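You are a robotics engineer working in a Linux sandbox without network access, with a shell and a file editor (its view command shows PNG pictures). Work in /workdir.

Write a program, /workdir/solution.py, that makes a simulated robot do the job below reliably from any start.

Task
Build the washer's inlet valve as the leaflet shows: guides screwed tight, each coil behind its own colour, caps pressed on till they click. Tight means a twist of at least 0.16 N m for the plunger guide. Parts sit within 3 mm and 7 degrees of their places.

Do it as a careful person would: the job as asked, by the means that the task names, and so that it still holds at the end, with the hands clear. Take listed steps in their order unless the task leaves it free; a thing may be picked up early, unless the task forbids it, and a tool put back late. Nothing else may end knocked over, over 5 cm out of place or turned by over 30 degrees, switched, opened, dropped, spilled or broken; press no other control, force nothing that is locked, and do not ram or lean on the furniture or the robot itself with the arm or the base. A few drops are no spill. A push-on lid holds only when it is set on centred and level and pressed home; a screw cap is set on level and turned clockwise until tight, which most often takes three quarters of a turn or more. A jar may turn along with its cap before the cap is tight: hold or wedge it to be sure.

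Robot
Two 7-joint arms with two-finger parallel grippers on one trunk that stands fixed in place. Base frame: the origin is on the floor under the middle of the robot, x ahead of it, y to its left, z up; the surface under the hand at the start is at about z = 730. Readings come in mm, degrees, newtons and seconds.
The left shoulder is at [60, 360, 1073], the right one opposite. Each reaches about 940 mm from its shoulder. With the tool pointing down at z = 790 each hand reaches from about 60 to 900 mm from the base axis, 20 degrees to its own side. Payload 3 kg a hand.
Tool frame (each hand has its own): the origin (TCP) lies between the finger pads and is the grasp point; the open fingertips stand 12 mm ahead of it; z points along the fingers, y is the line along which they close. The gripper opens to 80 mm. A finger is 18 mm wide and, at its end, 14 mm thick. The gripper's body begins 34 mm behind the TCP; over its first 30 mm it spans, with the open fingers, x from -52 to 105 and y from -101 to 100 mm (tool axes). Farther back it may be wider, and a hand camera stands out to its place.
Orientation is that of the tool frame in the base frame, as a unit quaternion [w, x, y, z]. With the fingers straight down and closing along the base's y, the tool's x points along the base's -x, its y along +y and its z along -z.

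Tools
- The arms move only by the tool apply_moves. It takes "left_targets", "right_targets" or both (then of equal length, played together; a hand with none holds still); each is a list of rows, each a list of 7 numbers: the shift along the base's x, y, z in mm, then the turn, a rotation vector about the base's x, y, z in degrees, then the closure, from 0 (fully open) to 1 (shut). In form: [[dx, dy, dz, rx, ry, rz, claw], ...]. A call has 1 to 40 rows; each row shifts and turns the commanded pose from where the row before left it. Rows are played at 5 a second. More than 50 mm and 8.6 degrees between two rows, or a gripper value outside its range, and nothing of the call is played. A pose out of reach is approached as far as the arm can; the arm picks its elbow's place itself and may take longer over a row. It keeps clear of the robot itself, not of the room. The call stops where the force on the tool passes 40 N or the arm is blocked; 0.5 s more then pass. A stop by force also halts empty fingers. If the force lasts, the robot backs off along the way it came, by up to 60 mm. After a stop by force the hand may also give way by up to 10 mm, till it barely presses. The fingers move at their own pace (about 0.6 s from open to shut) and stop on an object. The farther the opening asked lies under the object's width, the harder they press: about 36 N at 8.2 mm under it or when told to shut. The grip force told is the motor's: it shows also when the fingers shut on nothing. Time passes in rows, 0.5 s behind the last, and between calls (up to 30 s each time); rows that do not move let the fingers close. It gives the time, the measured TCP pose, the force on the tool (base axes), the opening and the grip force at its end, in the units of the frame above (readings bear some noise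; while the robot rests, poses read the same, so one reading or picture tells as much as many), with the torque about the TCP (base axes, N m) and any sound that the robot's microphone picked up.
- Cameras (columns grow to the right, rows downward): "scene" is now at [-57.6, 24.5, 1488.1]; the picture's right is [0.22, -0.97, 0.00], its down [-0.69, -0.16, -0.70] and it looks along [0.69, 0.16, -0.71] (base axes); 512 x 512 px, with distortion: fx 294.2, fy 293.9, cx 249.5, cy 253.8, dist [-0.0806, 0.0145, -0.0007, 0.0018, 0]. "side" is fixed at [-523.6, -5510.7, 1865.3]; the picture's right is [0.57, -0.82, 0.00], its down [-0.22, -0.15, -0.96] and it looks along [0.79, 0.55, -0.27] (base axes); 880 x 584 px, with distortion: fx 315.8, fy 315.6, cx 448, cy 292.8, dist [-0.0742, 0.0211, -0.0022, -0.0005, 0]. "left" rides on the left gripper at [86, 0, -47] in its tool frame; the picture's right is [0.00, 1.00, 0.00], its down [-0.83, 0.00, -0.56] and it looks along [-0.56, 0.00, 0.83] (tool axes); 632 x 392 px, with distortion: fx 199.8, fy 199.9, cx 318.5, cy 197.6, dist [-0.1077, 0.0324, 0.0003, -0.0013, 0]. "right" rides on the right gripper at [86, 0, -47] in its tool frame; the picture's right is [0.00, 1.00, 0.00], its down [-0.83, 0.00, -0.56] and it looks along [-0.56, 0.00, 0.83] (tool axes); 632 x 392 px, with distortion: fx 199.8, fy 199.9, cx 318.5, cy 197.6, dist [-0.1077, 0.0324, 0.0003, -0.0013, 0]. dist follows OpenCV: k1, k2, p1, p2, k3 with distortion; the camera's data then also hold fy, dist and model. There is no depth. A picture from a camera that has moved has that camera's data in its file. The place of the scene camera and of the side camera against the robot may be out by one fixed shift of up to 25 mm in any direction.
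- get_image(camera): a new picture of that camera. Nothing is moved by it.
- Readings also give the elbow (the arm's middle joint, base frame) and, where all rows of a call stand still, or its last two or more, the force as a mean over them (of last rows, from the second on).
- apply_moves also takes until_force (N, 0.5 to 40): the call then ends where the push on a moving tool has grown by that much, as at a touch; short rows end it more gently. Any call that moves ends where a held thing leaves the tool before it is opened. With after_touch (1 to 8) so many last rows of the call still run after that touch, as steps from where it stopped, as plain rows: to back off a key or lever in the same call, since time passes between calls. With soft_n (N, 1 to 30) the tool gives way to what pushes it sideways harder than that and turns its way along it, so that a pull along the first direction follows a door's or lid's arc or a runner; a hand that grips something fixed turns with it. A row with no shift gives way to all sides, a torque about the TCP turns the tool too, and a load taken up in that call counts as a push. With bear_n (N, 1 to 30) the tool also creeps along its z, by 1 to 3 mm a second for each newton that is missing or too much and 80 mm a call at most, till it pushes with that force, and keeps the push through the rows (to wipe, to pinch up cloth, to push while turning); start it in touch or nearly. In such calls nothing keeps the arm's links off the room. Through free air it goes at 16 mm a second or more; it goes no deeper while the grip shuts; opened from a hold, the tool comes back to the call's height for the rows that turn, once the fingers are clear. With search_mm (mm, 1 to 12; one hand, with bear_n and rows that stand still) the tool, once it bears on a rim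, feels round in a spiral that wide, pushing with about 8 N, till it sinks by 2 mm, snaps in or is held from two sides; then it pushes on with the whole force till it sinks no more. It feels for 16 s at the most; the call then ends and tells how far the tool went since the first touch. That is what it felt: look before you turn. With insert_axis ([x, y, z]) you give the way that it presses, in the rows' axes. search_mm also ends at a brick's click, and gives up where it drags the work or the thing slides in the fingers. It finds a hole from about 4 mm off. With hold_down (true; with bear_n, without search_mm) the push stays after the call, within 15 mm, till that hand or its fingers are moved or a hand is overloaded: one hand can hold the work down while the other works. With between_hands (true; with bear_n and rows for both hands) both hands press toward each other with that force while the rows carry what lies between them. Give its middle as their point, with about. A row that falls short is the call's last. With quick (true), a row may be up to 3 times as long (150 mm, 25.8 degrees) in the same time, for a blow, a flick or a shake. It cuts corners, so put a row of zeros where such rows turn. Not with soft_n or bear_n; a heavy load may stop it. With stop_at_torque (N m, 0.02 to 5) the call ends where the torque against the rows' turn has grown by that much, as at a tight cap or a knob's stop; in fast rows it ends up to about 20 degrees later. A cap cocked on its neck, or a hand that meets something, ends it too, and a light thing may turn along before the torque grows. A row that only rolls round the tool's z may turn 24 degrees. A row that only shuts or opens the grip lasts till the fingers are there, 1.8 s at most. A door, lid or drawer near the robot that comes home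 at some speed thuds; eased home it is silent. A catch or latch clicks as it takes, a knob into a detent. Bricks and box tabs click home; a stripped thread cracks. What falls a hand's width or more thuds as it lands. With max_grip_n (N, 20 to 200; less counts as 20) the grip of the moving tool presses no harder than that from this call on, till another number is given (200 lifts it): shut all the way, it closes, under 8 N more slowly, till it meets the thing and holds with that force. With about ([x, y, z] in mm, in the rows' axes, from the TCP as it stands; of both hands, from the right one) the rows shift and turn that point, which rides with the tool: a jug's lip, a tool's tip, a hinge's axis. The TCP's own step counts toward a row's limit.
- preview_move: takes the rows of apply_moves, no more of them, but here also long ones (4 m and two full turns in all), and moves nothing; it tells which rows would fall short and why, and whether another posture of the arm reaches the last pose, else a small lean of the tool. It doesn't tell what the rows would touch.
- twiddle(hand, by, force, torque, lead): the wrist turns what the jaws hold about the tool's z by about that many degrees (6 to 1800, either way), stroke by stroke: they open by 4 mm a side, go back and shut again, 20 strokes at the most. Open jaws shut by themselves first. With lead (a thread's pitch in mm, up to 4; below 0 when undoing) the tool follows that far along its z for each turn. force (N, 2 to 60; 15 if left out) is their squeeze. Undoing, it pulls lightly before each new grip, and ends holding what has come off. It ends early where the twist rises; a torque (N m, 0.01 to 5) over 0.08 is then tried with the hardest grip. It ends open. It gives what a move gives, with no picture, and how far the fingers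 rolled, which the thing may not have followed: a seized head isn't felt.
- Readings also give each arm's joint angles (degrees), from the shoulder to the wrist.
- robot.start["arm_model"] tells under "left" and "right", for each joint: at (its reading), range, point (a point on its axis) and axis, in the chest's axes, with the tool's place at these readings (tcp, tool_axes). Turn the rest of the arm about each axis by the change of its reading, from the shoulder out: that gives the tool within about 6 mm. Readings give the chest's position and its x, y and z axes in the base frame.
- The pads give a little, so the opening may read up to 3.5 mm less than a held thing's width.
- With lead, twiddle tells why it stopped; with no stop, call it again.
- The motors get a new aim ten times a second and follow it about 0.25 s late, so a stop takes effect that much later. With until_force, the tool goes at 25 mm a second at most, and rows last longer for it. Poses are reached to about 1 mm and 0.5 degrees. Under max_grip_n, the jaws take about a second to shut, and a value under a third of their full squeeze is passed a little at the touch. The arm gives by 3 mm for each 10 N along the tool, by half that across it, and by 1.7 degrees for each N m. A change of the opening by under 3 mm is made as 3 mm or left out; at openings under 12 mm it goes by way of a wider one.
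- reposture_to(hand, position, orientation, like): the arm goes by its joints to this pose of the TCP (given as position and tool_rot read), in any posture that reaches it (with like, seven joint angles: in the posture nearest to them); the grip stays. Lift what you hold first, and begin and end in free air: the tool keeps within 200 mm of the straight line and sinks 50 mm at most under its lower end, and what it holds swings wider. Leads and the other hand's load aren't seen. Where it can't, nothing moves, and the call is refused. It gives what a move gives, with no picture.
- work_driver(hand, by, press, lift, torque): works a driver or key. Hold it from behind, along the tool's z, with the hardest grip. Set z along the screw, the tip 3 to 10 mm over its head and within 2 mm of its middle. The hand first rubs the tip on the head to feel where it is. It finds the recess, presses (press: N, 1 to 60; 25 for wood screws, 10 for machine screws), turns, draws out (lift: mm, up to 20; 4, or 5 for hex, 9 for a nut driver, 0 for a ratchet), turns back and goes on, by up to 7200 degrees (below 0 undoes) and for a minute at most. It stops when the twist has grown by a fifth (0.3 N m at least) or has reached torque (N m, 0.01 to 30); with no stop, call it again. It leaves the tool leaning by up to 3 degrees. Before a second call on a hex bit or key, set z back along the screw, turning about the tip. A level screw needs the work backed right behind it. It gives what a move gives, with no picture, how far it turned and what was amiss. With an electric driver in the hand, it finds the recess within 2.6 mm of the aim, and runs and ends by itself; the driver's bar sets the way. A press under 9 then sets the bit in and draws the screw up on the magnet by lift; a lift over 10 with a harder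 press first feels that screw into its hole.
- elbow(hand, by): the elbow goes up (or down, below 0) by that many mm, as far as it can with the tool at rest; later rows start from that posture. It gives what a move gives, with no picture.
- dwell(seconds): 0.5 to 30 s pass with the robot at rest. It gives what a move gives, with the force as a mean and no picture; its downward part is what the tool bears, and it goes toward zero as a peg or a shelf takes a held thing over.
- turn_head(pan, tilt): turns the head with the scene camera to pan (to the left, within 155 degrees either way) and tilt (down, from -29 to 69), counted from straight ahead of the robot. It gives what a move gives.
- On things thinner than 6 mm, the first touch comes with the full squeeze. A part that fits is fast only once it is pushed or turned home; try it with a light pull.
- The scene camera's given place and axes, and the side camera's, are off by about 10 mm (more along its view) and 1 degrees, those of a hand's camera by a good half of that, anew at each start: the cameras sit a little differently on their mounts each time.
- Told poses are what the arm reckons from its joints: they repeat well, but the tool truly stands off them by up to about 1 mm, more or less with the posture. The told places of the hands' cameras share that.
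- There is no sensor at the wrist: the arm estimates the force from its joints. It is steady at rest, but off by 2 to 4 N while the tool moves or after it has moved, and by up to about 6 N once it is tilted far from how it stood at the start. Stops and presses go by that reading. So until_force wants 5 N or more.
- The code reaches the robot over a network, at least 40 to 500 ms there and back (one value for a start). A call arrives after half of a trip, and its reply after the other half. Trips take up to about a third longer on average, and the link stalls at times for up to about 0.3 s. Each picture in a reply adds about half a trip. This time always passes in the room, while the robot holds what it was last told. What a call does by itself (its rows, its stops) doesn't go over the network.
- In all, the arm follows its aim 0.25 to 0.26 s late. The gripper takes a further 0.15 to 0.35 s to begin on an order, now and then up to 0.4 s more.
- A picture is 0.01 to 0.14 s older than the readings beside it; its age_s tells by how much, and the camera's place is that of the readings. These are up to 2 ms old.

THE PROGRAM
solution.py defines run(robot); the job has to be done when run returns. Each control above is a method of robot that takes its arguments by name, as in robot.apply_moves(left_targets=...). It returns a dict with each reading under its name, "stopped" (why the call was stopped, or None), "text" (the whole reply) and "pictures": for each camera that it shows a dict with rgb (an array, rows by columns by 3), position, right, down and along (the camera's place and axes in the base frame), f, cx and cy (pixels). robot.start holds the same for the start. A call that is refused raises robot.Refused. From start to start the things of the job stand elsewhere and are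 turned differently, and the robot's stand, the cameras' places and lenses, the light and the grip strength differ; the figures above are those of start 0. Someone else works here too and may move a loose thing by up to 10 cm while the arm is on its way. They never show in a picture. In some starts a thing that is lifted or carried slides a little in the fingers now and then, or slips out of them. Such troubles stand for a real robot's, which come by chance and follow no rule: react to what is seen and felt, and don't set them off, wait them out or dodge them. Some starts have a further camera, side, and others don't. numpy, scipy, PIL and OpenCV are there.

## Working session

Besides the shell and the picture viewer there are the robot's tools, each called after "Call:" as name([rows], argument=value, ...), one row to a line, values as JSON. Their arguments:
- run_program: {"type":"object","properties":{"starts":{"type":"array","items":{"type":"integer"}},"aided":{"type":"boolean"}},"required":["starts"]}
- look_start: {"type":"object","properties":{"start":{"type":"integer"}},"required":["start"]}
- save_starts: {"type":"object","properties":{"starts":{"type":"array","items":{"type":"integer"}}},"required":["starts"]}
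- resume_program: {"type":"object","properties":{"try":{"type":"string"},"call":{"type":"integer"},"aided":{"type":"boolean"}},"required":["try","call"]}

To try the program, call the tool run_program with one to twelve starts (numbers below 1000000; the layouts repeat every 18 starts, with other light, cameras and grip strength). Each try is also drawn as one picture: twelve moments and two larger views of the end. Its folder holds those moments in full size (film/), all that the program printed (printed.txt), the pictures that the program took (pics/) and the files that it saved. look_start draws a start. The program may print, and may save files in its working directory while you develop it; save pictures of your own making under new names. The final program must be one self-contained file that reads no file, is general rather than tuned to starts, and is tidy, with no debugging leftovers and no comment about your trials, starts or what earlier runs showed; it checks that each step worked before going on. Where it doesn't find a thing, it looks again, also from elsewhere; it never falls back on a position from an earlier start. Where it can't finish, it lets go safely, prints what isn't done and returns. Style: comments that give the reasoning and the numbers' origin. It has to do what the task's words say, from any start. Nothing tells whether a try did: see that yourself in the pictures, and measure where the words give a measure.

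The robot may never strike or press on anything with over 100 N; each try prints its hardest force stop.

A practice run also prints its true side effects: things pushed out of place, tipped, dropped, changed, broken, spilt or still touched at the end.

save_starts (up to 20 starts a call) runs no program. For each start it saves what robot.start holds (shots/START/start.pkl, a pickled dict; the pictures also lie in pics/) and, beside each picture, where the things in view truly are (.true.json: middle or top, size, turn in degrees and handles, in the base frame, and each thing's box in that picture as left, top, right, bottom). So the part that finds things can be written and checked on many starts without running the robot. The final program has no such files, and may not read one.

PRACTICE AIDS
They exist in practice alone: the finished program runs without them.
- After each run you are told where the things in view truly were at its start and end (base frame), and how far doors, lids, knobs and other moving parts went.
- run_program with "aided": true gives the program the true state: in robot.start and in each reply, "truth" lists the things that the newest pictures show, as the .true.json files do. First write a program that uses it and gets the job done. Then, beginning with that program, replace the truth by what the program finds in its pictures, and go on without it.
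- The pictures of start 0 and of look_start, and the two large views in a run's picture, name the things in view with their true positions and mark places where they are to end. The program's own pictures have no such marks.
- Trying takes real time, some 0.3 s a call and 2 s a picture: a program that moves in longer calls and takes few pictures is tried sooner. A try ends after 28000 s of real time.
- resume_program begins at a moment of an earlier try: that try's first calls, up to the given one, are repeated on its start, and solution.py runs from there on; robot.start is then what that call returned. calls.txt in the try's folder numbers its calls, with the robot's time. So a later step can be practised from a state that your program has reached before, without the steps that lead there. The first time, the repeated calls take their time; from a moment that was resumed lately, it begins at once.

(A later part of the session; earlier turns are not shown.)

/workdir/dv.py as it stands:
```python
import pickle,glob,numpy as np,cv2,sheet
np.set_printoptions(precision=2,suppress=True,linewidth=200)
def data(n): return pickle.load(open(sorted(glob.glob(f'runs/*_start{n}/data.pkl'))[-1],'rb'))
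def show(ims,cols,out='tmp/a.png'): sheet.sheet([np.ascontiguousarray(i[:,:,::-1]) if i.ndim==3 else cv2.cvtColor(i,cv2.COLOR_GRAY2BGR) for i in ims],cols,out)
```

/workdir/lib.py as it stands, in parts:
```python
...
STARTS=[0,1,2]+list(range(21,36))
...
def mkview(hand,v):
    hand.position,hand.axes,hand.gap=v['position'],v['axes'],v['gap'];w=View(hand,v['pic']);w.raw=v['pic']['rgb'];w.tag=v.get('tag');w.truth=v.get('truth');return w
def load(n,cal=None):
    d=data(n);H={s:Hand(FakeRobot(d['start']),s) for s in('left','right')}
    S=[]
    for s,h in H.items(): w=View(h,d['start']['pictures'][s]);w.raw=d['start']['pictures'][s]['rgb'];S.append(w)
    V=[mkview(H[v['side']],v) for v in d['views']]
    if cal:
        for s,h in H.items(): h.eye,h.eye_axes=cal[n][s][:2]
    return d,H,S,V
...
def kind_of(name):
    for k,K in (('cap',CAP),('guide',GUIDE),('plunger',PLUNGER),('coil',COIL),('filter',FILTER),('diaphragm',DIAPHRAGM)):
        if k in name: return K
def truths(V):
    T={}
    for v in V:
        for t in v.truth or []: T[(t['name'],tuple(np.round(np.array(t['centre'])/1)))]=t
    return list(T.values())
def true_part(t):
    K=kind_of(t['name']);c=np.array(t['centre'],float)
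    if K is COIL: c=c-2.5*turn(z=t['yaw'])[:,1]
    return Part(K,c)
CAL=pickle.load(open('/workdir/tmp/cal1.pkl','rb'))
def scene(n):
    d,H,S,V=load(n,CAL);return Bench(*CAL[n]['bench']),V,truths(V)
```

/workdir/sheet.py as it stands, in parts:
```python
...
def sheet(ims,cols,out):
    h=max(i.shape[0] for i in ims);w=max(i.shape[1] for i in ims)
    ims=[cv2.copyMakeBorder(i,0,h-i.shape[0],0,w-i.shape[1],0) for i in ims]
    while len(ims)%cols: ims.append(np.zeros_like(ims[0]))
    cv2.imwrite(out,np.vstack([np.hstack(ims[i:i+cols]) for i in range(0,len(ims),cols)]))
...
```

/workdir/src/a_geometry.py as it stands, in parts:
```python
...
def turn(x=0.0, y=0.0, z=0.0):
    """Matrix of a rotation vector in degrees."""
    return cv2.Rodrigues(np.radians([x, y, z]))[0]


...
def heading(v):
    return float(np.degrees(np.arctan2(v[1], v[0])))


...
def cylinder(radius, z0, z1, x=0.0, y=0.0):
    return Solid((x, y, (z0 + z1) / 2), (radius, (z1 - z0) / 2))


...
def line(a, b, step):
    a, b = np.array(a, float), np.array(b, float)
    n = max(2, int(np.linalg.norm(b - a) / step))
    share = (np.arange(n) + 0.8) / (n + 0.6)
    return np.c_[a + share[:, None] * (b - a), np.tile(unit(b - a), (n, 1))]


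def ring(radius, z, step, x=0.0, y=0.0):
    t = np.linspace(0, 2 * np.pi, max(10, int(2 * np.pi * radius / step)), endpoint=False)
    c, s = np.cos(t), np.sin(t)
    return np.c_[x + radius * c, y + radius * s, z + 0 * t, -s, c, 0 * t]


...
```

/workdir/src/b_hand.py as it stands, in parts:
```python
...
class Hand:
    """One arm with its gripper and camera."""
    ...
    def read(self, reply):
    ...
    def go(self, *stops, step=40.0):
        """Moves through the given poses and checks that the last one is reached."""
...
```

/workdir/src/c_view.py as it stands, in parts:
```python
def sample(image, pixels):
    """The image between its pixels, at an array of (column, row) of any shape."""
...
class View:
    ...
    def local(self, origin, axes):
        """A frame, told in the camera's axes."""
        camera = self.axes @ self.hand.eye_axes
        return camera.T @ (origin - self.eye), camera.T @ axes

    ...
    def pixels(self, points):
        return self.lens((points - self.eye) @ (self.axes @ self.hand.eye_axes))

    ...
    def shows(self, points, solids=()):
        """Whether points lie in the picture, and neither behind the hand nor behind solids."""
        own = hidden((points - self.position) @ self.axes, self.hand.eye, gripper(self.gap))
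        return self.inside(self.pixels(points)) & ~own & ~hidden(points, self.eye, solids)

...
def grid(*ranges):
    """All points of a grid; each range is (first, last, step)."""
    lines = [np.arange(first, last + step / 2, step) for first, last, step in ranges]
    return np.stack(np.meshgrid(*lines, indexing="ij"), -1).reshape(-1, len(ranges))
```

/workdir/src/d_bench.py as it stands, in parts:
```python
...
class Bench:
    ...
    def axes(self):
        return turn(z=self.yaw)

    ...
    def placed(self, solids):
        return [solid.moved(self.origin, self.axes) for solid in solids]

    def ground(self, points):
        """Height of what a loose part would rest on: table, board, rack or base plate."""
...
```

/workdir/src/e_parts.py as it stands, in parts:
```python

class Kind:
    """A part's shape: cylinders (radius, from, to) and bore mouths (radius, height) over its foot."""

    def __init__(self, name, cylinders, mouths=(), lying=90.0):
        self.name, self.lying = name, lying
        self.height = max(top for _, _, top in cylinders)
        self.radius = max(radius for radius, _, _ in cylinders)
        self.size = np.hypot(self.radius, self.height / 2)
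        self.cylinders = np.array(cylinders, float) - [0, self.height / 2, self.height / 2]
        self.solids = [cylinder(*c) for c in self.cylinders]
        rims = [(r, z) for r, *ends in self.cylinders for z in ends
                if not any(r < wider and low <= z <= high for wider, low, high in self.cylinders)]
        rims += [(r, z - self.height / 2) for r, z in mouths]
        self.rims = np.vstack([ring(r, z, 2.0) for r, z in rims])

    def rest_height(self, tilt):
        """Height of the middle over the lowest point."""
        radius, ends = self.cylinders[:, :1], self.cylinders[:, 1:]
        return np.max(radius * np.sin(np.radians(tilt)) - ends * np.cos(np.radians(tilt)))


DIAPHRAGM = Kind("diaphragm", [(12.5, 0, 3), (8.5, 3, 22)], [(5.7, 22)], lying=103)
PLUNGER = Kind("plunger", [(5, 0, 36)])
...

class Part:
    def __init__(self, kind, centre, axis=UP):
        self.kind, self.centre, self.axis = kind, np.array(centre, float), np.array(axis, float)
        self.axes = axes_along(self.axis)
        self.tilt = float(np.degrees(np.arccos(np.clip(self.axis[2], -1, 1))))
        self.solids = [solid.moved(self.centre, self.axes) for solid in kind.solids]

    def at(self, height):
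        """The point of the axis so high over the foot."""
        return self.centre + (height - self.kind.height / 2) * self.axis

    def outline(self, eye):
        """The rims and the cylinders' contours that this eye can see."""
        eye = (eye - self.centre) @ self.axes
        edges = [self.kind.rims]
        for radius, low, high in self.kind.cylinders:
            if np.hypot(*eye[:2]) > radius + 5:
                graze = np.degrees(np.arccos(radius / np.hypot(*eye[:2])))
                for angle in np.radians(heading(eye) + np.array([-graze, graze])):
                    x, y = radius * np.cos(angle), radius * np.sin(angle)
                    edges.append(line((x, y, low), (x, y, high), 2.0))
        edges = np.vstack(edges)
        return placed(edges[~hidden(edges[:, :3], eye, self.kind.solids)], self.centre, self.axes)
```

View /workdir/tmp/a.png

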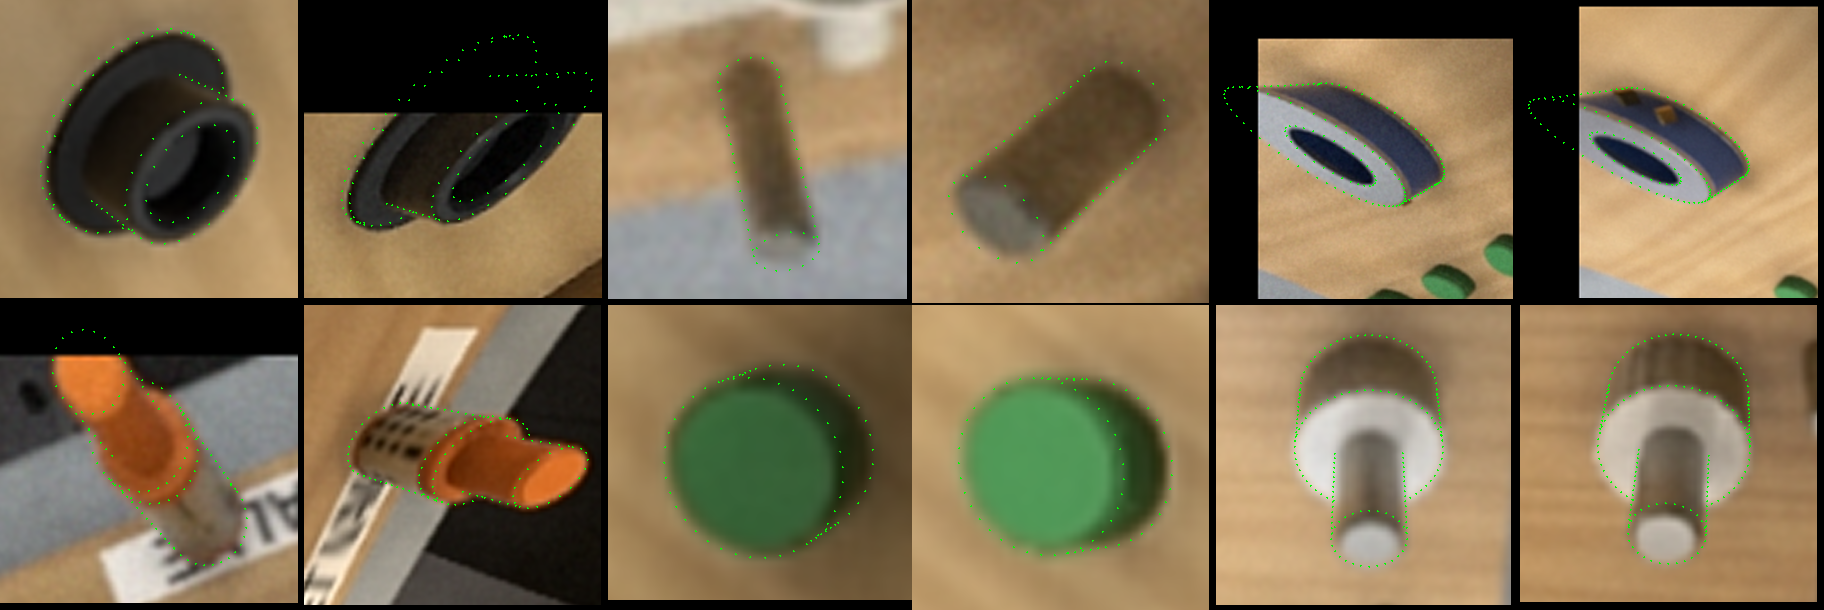

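```bash
cd /workdir && python3 - <<'E'
s=open('src/e_parts.py').read()
a=s.index('class Kind');b=s.index('    def rest_height')
s=s[:a]+'''class Kind:
    """A part's shape: cylinders (radius, from, to) and sharp rims (radius, height) over its foot."""

    def __init__(self, name, height, cylinders, rims, lying=90.0):
        self.name, self.height, self.lying = name, height, lying
        self.cylinders = np.array(cylinders, float) - [0, height / 2, height / 2]
        self.radius = self.cylinders[:, 0].max()
        self.size = np.hypot(self.radius, height / 2)
        self.solids = [cylinder(*c) for c in self.cylinders]
        self.rims = np.vstack([ring(r, z - height / 2, 2.0) for r, z in rims])

'''+s[b:]
a=s.index('DIAPHRAGM =');b=s.index('class Part')
s=s[:a]+'''# Sizes as the edges show in pictures. The diaphragm lies on its flange and its neck, 13 degrees
# past level.
DIAPHRAGM = Kind("diaphragm", 22, [(12.3, 0.3, 3.3), (8.2, 3.3, 22)],
                 [(12.3, 0.3), (12.3, 3.3), (8.1, 22)], lying=103)
PLUNGER = Kind("plunger", 36, [(4.85, 0.3, 35.7)], [(4.5, 0.3), (4.5, 35.7)])
GUIDE = Kind("guide", 62, [(19.6, 0, 27.3), (8.4, 27.3, 61)],
             [(19.6, 0), (17, 0), (19.6, 27.3), (8.4, 27.3), (7.1, 62.2)])
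COIL = Kind("coil", 26, [(17.7, 0, 26)], [(17.7, 0), (8.8, 0), (17.7, 26), (8.8, 26)])
CAP = Kind("cap", 13, [(11.9, 0.3, 12.8)], [(11.9, 0.3), (9, 0.3), (11.4, 13)])
FILTER = Kind("filter", 44, [(9.8, 0.7, 26.5), (6.5, 26.5, 43.7)],
              [(9.7, 0.7), (9.9, 23.4), (9.9, 26.5), (6.5, 43.7)])


'''+s[b:]
open('src/e_parts.py','w').write(s)
E
cat > tmp/an.py <<'E'
import sys;sys.path.insert(0,'.')
from lib import *
ims=[]
for n in map(int,sys.argv[1:]):
    b,V,T=scene(n);V=[v for v in V if v.tag=='survey']
    cells=grid((-290,220,1.5),(-500,500,1.5),(0,0,1)).reshape(341,-1,3);P=cells@b.axes.T+b.origin;P[...,2]=b.ground(P)+3
    A=[];Wt=[];C=[]
    for v in V:
        u=v.pixels(P);ok=v.shows(P.reshape(-1,3)).reshape(P.shape[:2]);d=np.linalg.norm(P-v.eye,axis=2)
        im=sample(v.tone,np.clip(u,0,v.size-1));q=np.uint8((im-2.4)*78);bg=cv2.medianBlur(q,31)
        df=(np.float32(q)-bg)/78;br=df.mean(2);ch=df-br[...,None];a=np.sqrt(br**2+9*(ch**2).mean(2))
        A.append(a/(a+.2));Wt.append(ok*(250/d)**4);C.append(sample(v.rgb,u))
    A,Wt,C=map(np.array,(A,Wt,C))
    m=np.exp((np.log(A+.05)*Wt).sum(0)/(Wt.sum(0)+1e-3))*(Wt.sum(0)>.01);m=cv2.GaussianBlur(m,(0,0),1.5)
    col=(C*Wt[...,None]).sum(0)/(Wt.sum(0)[...,None]+1e-4)
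    g=np.dstack([np.uint8(np.clip(m*400,0,255))]*3)
    for t in T:
        c=(b.local(np.array(t['centre']))[:2]-[-290,-500])/1.5
        if t['name']=='plunger': cv2.circle(g,(int(c[1]),int(c[0])),16,(255,0,0))
    ims+=[np.uint8(col)[::-1,::-1],g[::-1,::-1]]
show(ims,2)
E
python3 tmp/an.py 2 27 28 32
```

```text
(no output)
```

View /workdir/tmp/a.png

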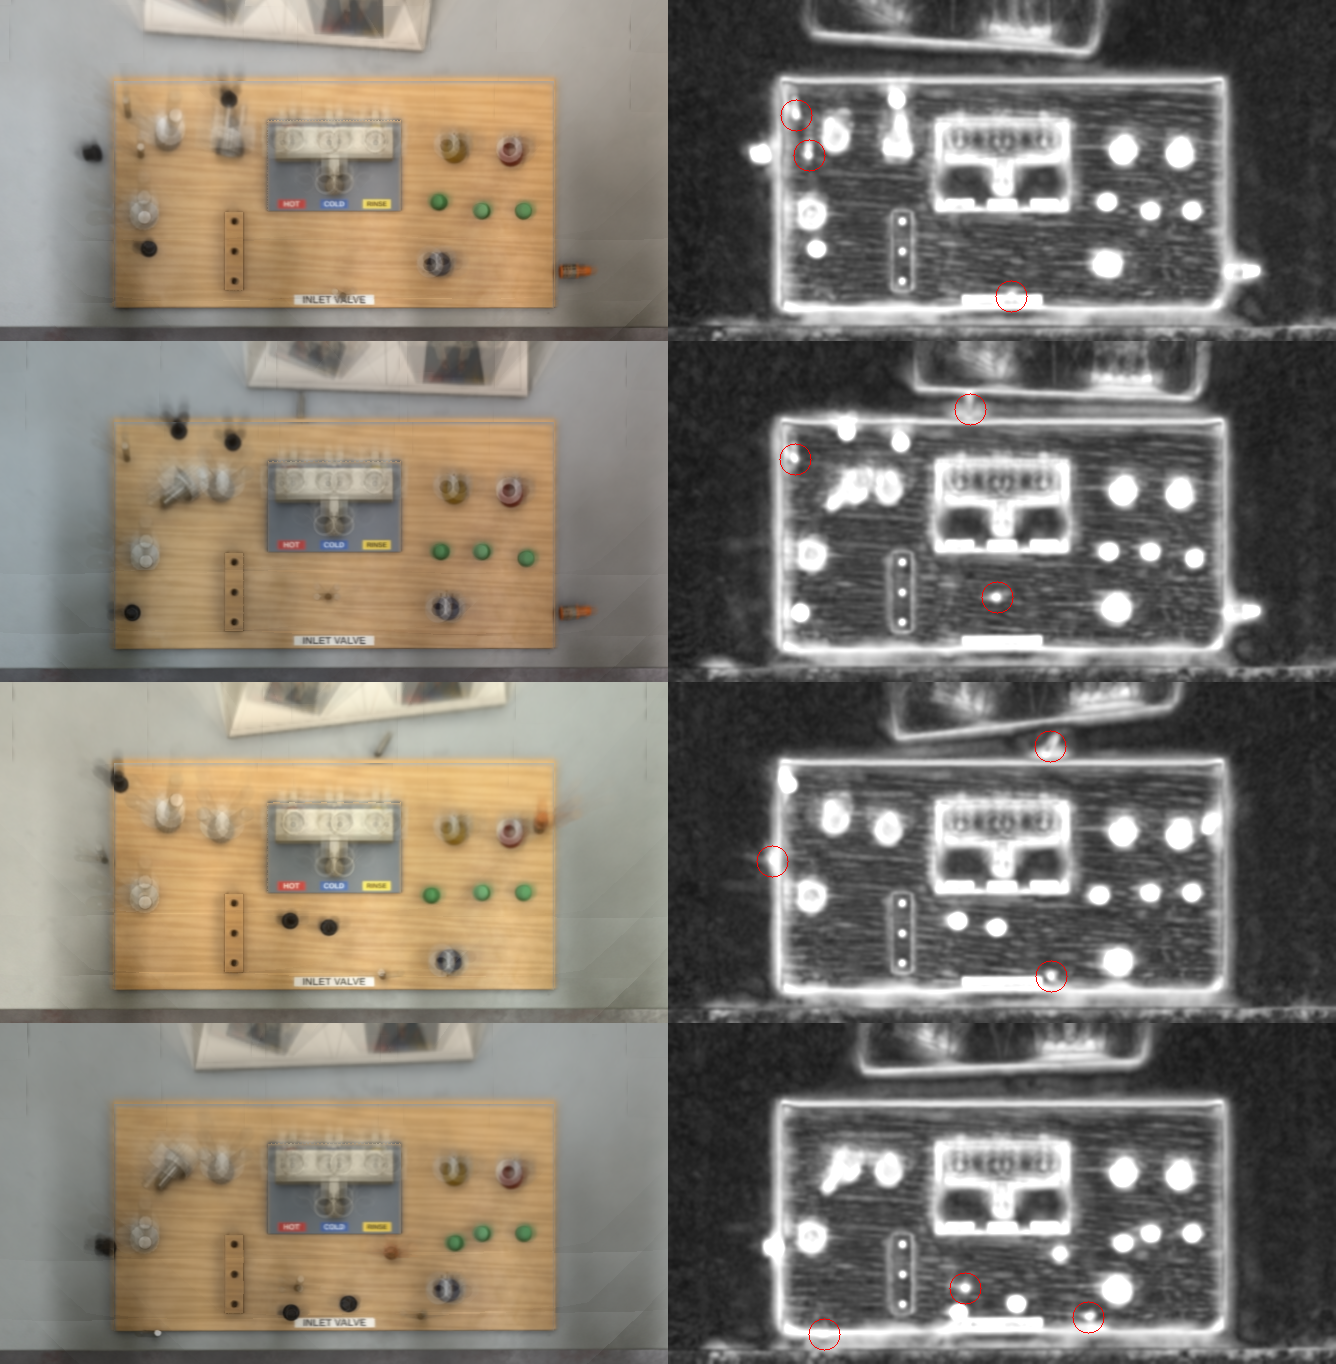

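```bash
cd /workdir && cat > tmp/col.py <<'E'
import sys;sys.path.insert(0,'.')
from lib import *
D={}
for n in STARTS:
    b,V,T=scene(n)
    cells=grid((-220,80,15),(-310,310,15),(0,0,1))@b.axes.T+b.origin
    for v in V:
        u=v.pixels(cells[v.shows(cells)]);wood=np.median(sample(v.tone,u),0)
        D.setdefault('wood',[]).append(sample(v.tone,u[::25])-wood);D.setdefault('woodabs',[]).append(wood[None])
        tb=grid((-220,80,40),(-400,400,800),(-10,-10,1))@b.axes.T+b.origin;tb=tb[v.shows(tb)];D.setdefault('table',[]).append(sample(v.tone,v.pixels(tb))-wood)
        for t in T:
            if t['tilt']>3: continue
            p=true_part(t);e=v.eye-p.centre
            if np.linalg.norm(e)>330 or np.hypot(*e[:2])<.45*e[2]: continue
            K=p.kind;r,z={DIAPHRAGM:(8.2,12),PLUNGER:(4.8,20),GUIDE:(19.6,14),COIL:(17.7,12),CAP:(12,8),FILTER:(6.5,36)}[K]
            P=np.array([p.at(z)+r*turn(z=heading(e)+a)[:,0] for a in(-40,0,40)]);name=t['name']
            if K in(CAP,FILTER): P[1]=p.at(K.height)
            if K is GUIDE: P[1]=p.at(27)+14*turn(z=heading(e))[:,0]
            if v.shows(P,b.placed(VALVE)).all(): D.setdefault(name,[]).append(sample(v.tone,v.pixels(P))-wood)
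im=np.full((800,1600,3),255,np.uint8)
cols={'wood':(200,150,90),'table':(150,150,255),'red coil':(255,0,0),'blue coil':(0,0,255),'yellow coil':(200,200,0),'coil cap':(0,160,0),'inlet filter':(255,110,0),'diaphragm':(0,0,0),'plunger':(255,0,255),'plunger guide':(0,220,220)}
for k,L in D.items():
    L=np.vstack(L);F=np.c_[L[:,0]-L[:,1],L[:,2]-L[:,1],L.max(1) if 0 else L.mean(1)]
    print(f'{k:14}',len(L),np.percentile(F,5,0),np.median(F,0),np.percentile(F,95,0))
    if k in cols:
        for f in F[::max(1,len(F)//700)]:
            cv2.circle(im,(int(400+f[0]*330),int(400-f[1]*330)),1,cols[k],-1);cv2.circle(im,(int(1200+f[1]*330),int(200-f[2]*250)),1,cols[k],-1)
show([im],1)
E
python3 tmp/col.py
```

```text
Traceback (most recent call last):
  File "/workdir/tmp/col.py", line 13, in <module>
    p=true_part(t);e=v.eye-p.centre
  File "/workdir/lib.py", line 35, in true_part
    return Part(K,c)
  File "<string>", line 537, in __init__
AttributeError: 'NoneType' object has no attribute 'solids'
```

View /workdir/tmp/a.png

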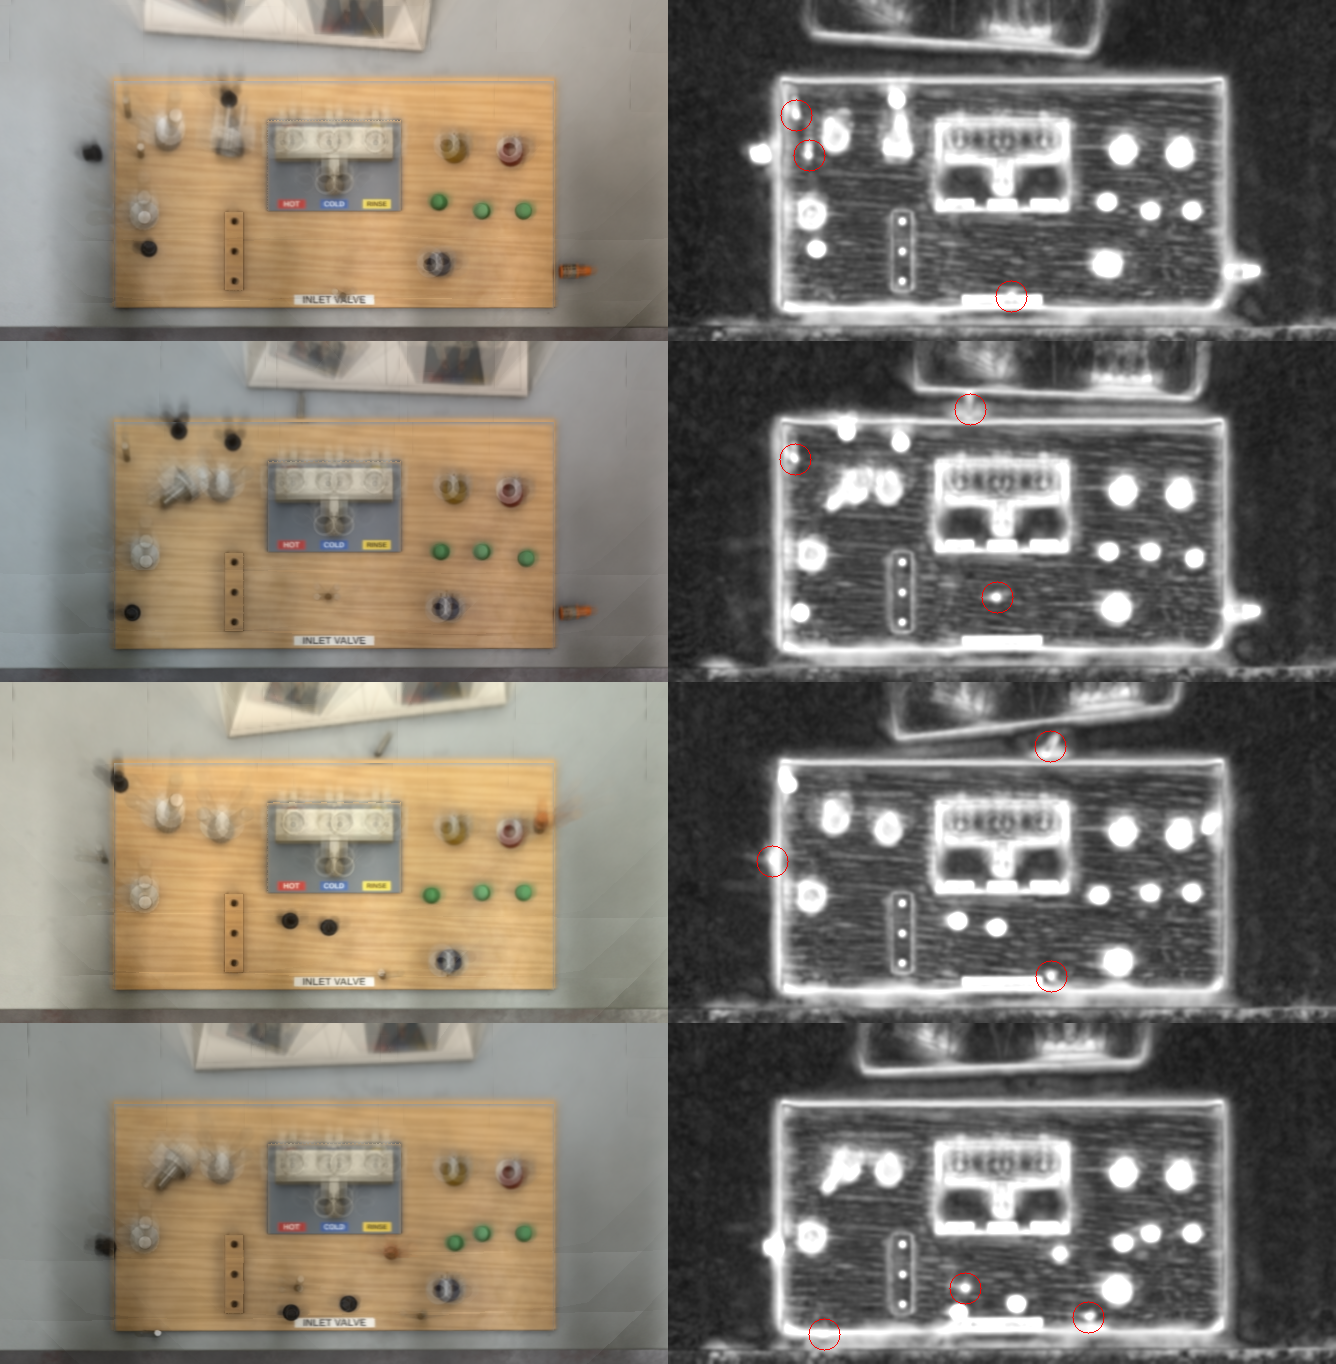

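```bash
cd /workdir && python3 - <<'E'
from lib import *
for n in STARTS:
    d=data(n)
    print(n,{(t['name'],tuple(t['centre']),t['yaw'],tuple(t['size'])) for v in d['views'] for t in v['truth'] if kind_of(t['name']) is None},[(t['name'],t['tilt'],t['yaw']) for t in d['views'][-1]['truth'] if t['tilt']>3 and 'guide' not in t['name']])
E
sed -i "s/for t in v.truth or \[\]: T\[/for t in [t for t in v.truth or [] if kind_of(t['name'])]: T[/" lib.py; python3 tmp/col.py
```

```text
0 set() [('plunger', 90, -1.0)]
1 set() []
2 set() [('diaphragm', 103, 6.0), ('inlet filter', 90, -179.0)]
21 set() []
22 set() [('diaphragm', 42, -127.0), ('inlet filter', 90, 0.0)]
23 set() []
24 set() []
25 set() []
26 set() [('plunger', 90, 3.0)]
27 {('leaflet', (879.0, -153.0, 863.0), -92.0, (420.0, 193.0, 265.0)), ('valve body', (615.0, -70.0, 761.0), -90.0, (200.0, 140.0, 42.0))} [('plunger', 90, -92.0), ('inlet filter', 90, 6.0)]
28 set() [('plunger', 90, 58.0)]
29 set() []
30 set() []
31 set() []
32 set() [('diaphragm', 32, -27.0)]
33 set() [('diaphragm', 103, 165.0)]
34 set() []
35 {('valve body', (715.0, -20.0, 761.0), -90.0, (200.0, 140.0, 42.0))} []
wood           10475 [-0.22 -0.09 -0.68] [ 0.   -0.01 -0.  ] [0.05 0.34 0.25]
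woodabs        396 [ 0.16 -0.4   4.87] [ 0.21 -0.34  5.03] [ 0.26 -0.28  5.22]
table          2792 [-0.22  0.23 -0.39] [-0.2  0.3  0.1] [-0.17  0.33  0.19]
plunger        972 [-0.06 -0.15 -0.82] [ 0.05 -0.09 -0.44] [ 0.08  0.12 -0.26]
diaphragm      798 [-0.12 -0.01 -1.8 ] [-0.02  0.09 -1.46] [ 0.03  0.23 -1.23]
blue coil      390 [-0.29  0.21 -1.28] [-0.2   0.5  -0.92] [-0.05  0.6  -0.77]
coil cap       1086 [-0.73 -0.37 -1.26] [-0.42 -0.25 -0.96] [-0.23 -0.05 -0.17]
yellow coil    600 [ 0.07 -0.98 -1.07] [ 0.11 -0.85 -0.77] [ 0.13 -0.6  -0.57]
inlet filter   183 [ 0.25 -0.62 -1.06] [ 0.43 -0.46 -0.71] [ 0.48 -0.17 -0.08]
plunger guide  828 [-0.19 -0.04 -0.66] [-0.05  0.13 -0.19] [0.01 0.3  0.47]
red coil       213 [ 0.46 -0.14 -1.35] [ 0.63 -0.05 -1.13] [ 0.72  0.01 -0.9 ]
```

```bash
cd /workdir && ls runs/013_start8/film runs/006_start16/film | head -40; python3 - <<'E'
import cv2,glob,sheet
fs=sorted(glob.glob('runs/013_start8/film/*'))[-2:]+sorted(glob.glob('runs/006_start16/film/*'))[3:10:3]+sorted(glob.glob('runs/011_start16/film/*'))[5:6]
ims=[cv2.imread(f) for f in fs];print([i.shape for i in ims])
sheet.sheet([cv2.resize(i,(640,480)) for i in ims],3,'tmp/a.png')
E
```

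```text
runs/006_start16/film:
00_0s.png
01_13s.png
02_25s.png
03_41s.png
04_55s.png
05_68s.png
06_89s.png
07_100s.png
08_113s.png
09_131s.png
10_145s.png
11_158s.png

runs/013_start8/film:
00_0s.png
01_5s.png
02_5s.png
03_11s.png
04_17s.png
05_22s.png
06_22s.png
07_28s.png
08_33s.png
09_39s.png
10_39s.png
11_41s.png
[(400, 640, 3), (400, 640, 3), (400, 640, 3), (400, 640, 3), (400, 640, 3), (400, 640, 3)]
```

View /workdir/tmp/a.png

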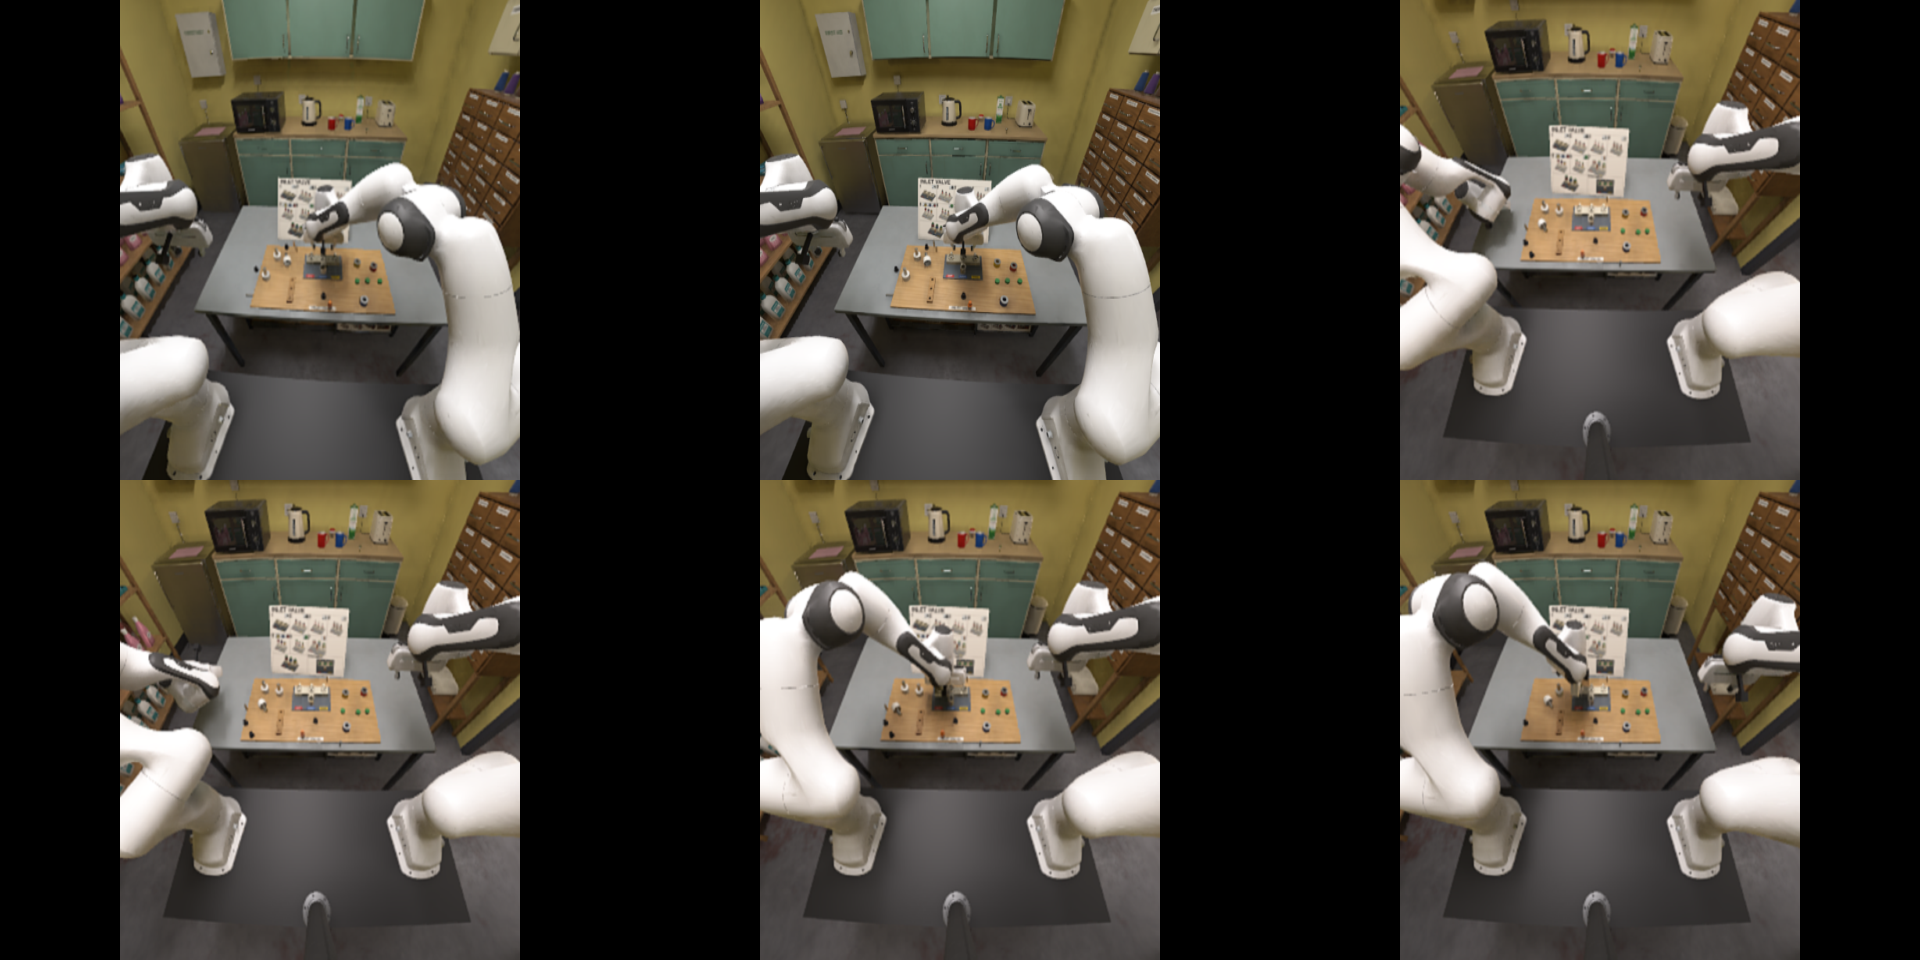

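```bash
cd /workdir && cat > body.py <<'E'
import pickle,time
def run(robot):
    L,R=Hand(robot,'left'),Hand(robot,'right');out=[]
    L.go(np.array([520,200,1050,0,0.]))
    R.go(np.array([520,-250,1050,0,0.]),np.array([520,-120,1030,90,-50.]))
    for p,g in (((520,170,1040,0,0),80),((520,170,1040,90,0),80),((520,170,1040,-90,0),0),((520,120,1040,90,70),30),((520,120,1040,-90,-70),30)):
        L.opening=g
        try: L.go(np.array(p,float))
        except Failed as e: print(e)
        R.read(L.reply);o=robot.get_image(camera='right')
        out.append(dict(side='right',pic=o['pictures']['right'],position=R.position,axes=R.axes,gap=R.gap,other=(L.position,L.axes,L.gap),q=L.reply['left_joint angles']))
    pickle.dump(out,open('exp.pkl','wb'))
E
cat src/a_geometry.py src/b_hand.py body.py > solution.py
```

```text
(no output)
```

Call:
run_program(starts=[34], aided=true)

```text
start 34: the program ran to its end; ended at 28 s after 12 calls; force stops 0; side effects: none; picture: runs/016_start34/film.png
truly, at the start (base frame, mm): diaphragm middle [370.0, 306.0, 751.0], turned 86.0 degrees; plunger middle [498.0, 359.0, 758.0], turned 75.0 degrees; red coil middle [600.0, -251.0, 753.0], turned -83.0 degrees; diaphragm middle [442.0, 8.0, 751.0], turned 169.0 degrees; plunger middle [339.0, -106.0, 748.0], turned 131.0 degrees; blue coil middle [413.0, -140.0, 753.0], turned -90.0 degrees; diaphragm middle [427.0, 348.0, 751.0], turned 53.0 degrees; plunger middle [667.0, -55.0, 758.0], turned 27.0 degrees; yellow coil middle [588.0, -150.0, 753.0], turned -90.0 degrees; inlet filter middle [371.0, 66.0, 762.0], turned -167.0 degrees; plunger guide middle [590.0, 200.0, 771.0], turned -90.0 degrees; coil cap middle [495.0, -130.0, 746.0], turned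 -90.0 degrees; plunger guide middle [605.0, 280.0, 771.0], turned -90.0 degrees; coil cap middle [490.0, -207.0, 746.0], turned -10.0 degrees; plunger guide middle [500.0, 268.0, 760.0], turned -143.0 degrees; coil cap middle [495.0, -254.0, 746.0], turned -90.0 degrees
truly, at the end (base frame, mm): diaphragm middle [370.0, 306.0, 751.0], turned 86.0 degrees; plunger middle [498.0, 359.0, 758.0], turned 75.0 degrees; red coil middle [600.0, -251.0, 753.0], turned -83.0 degrees; diaphragm middle [442.0, 8.0, 751.0], turned 169.0 degrees; plunger middle [339.0, -106.0, 748.0], turned 131.0 degrees; blue coil middle [413.0, -140.0, 753.0], turned -90.0 degrees; diaphragm middle [427.0, 348.0, 751.0], turned 53.0 degrees; plunger middle [667.0, -55.0, 758.0], turned 27.0 degrees; yellow coil middle [588.0, -150.0, 753.0], turned -90.0 degrees; inlet filter middle [371.0, 66.0, 762.0], turned -167.0 degrees; plunger guide middle [590.0, 200.0, 771.0], turned -90.0 degrees; coil cap middle [495.0, -130.0, 746.0], turned -90.0 degrees; plunger guide middle [605.0, 280.0, 771.0], turned -90.0 degrees; coil cap middle [490.0, -207.0, 746.0], turned -10.0 degrees; plunger guide middle [500.0, 268.0, 760.0], turned -143.0 degrees; coil cap middle [495.0, -254.0, 746.0], turned -90.0 degrees
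```

```bash
cd /workdir && cat > tmp/hand.py <<'E'
import sys;sys.path.insert(0,'.')
from lib import *
d,H,S,V=load(34,CAL);E=pickle.load(open(glob.glob('runs/016*/exp.pkl')[0],'rb'));ims=[]
for e,(a,b,off) in zip(E,((0,2,0),(1,2,0),(1,2,0),(1,0,-40),(1,0,-40))):
    v=mkview(H['right'],e);p,A,g=e['other'];k=2.2
    U,Wv=np.meshgrid(np.arange(-130,150,1/k),np.arange(-270,30,1/k) if b==2 else np.arange(-150,150,1/k))
    P=np.zeros(U.shape+(3,));P[...,3-a-b]=off;P[...,a]=U;P[...,b]=Wv
    im=np.uint8(np.clip(sample(np.float32(v.raw),v.pixels(P@A.T+p))*1.2,0,255))
    for x in range(-120,150,20): cv2.line(im,(int((x+130)*k),0),(int((x+130)*k),2000),(255,0,0) if x==0 else (0,200,0),1) if x%40==0 else None
    for z in range(-240,150,40): y=int((z-Wv[0,0])*k);cv2.line(im,(0,y),(2000,y),(255,0,0) if z==0 else (0,200,0),1)
    ims.append(im);print(A.T@(v.eye-p))
ims.append(v.raw);show(ims,3)
E
python3 tmp/hand.py
```

```text
[   0.73 -383.68   51.36]
[384.35   0.78  50.01]
[-384.23    0.62   51.64]
[ 64.76   1.11 331.9 ]
[-68.66  -1.97 332.03]
```

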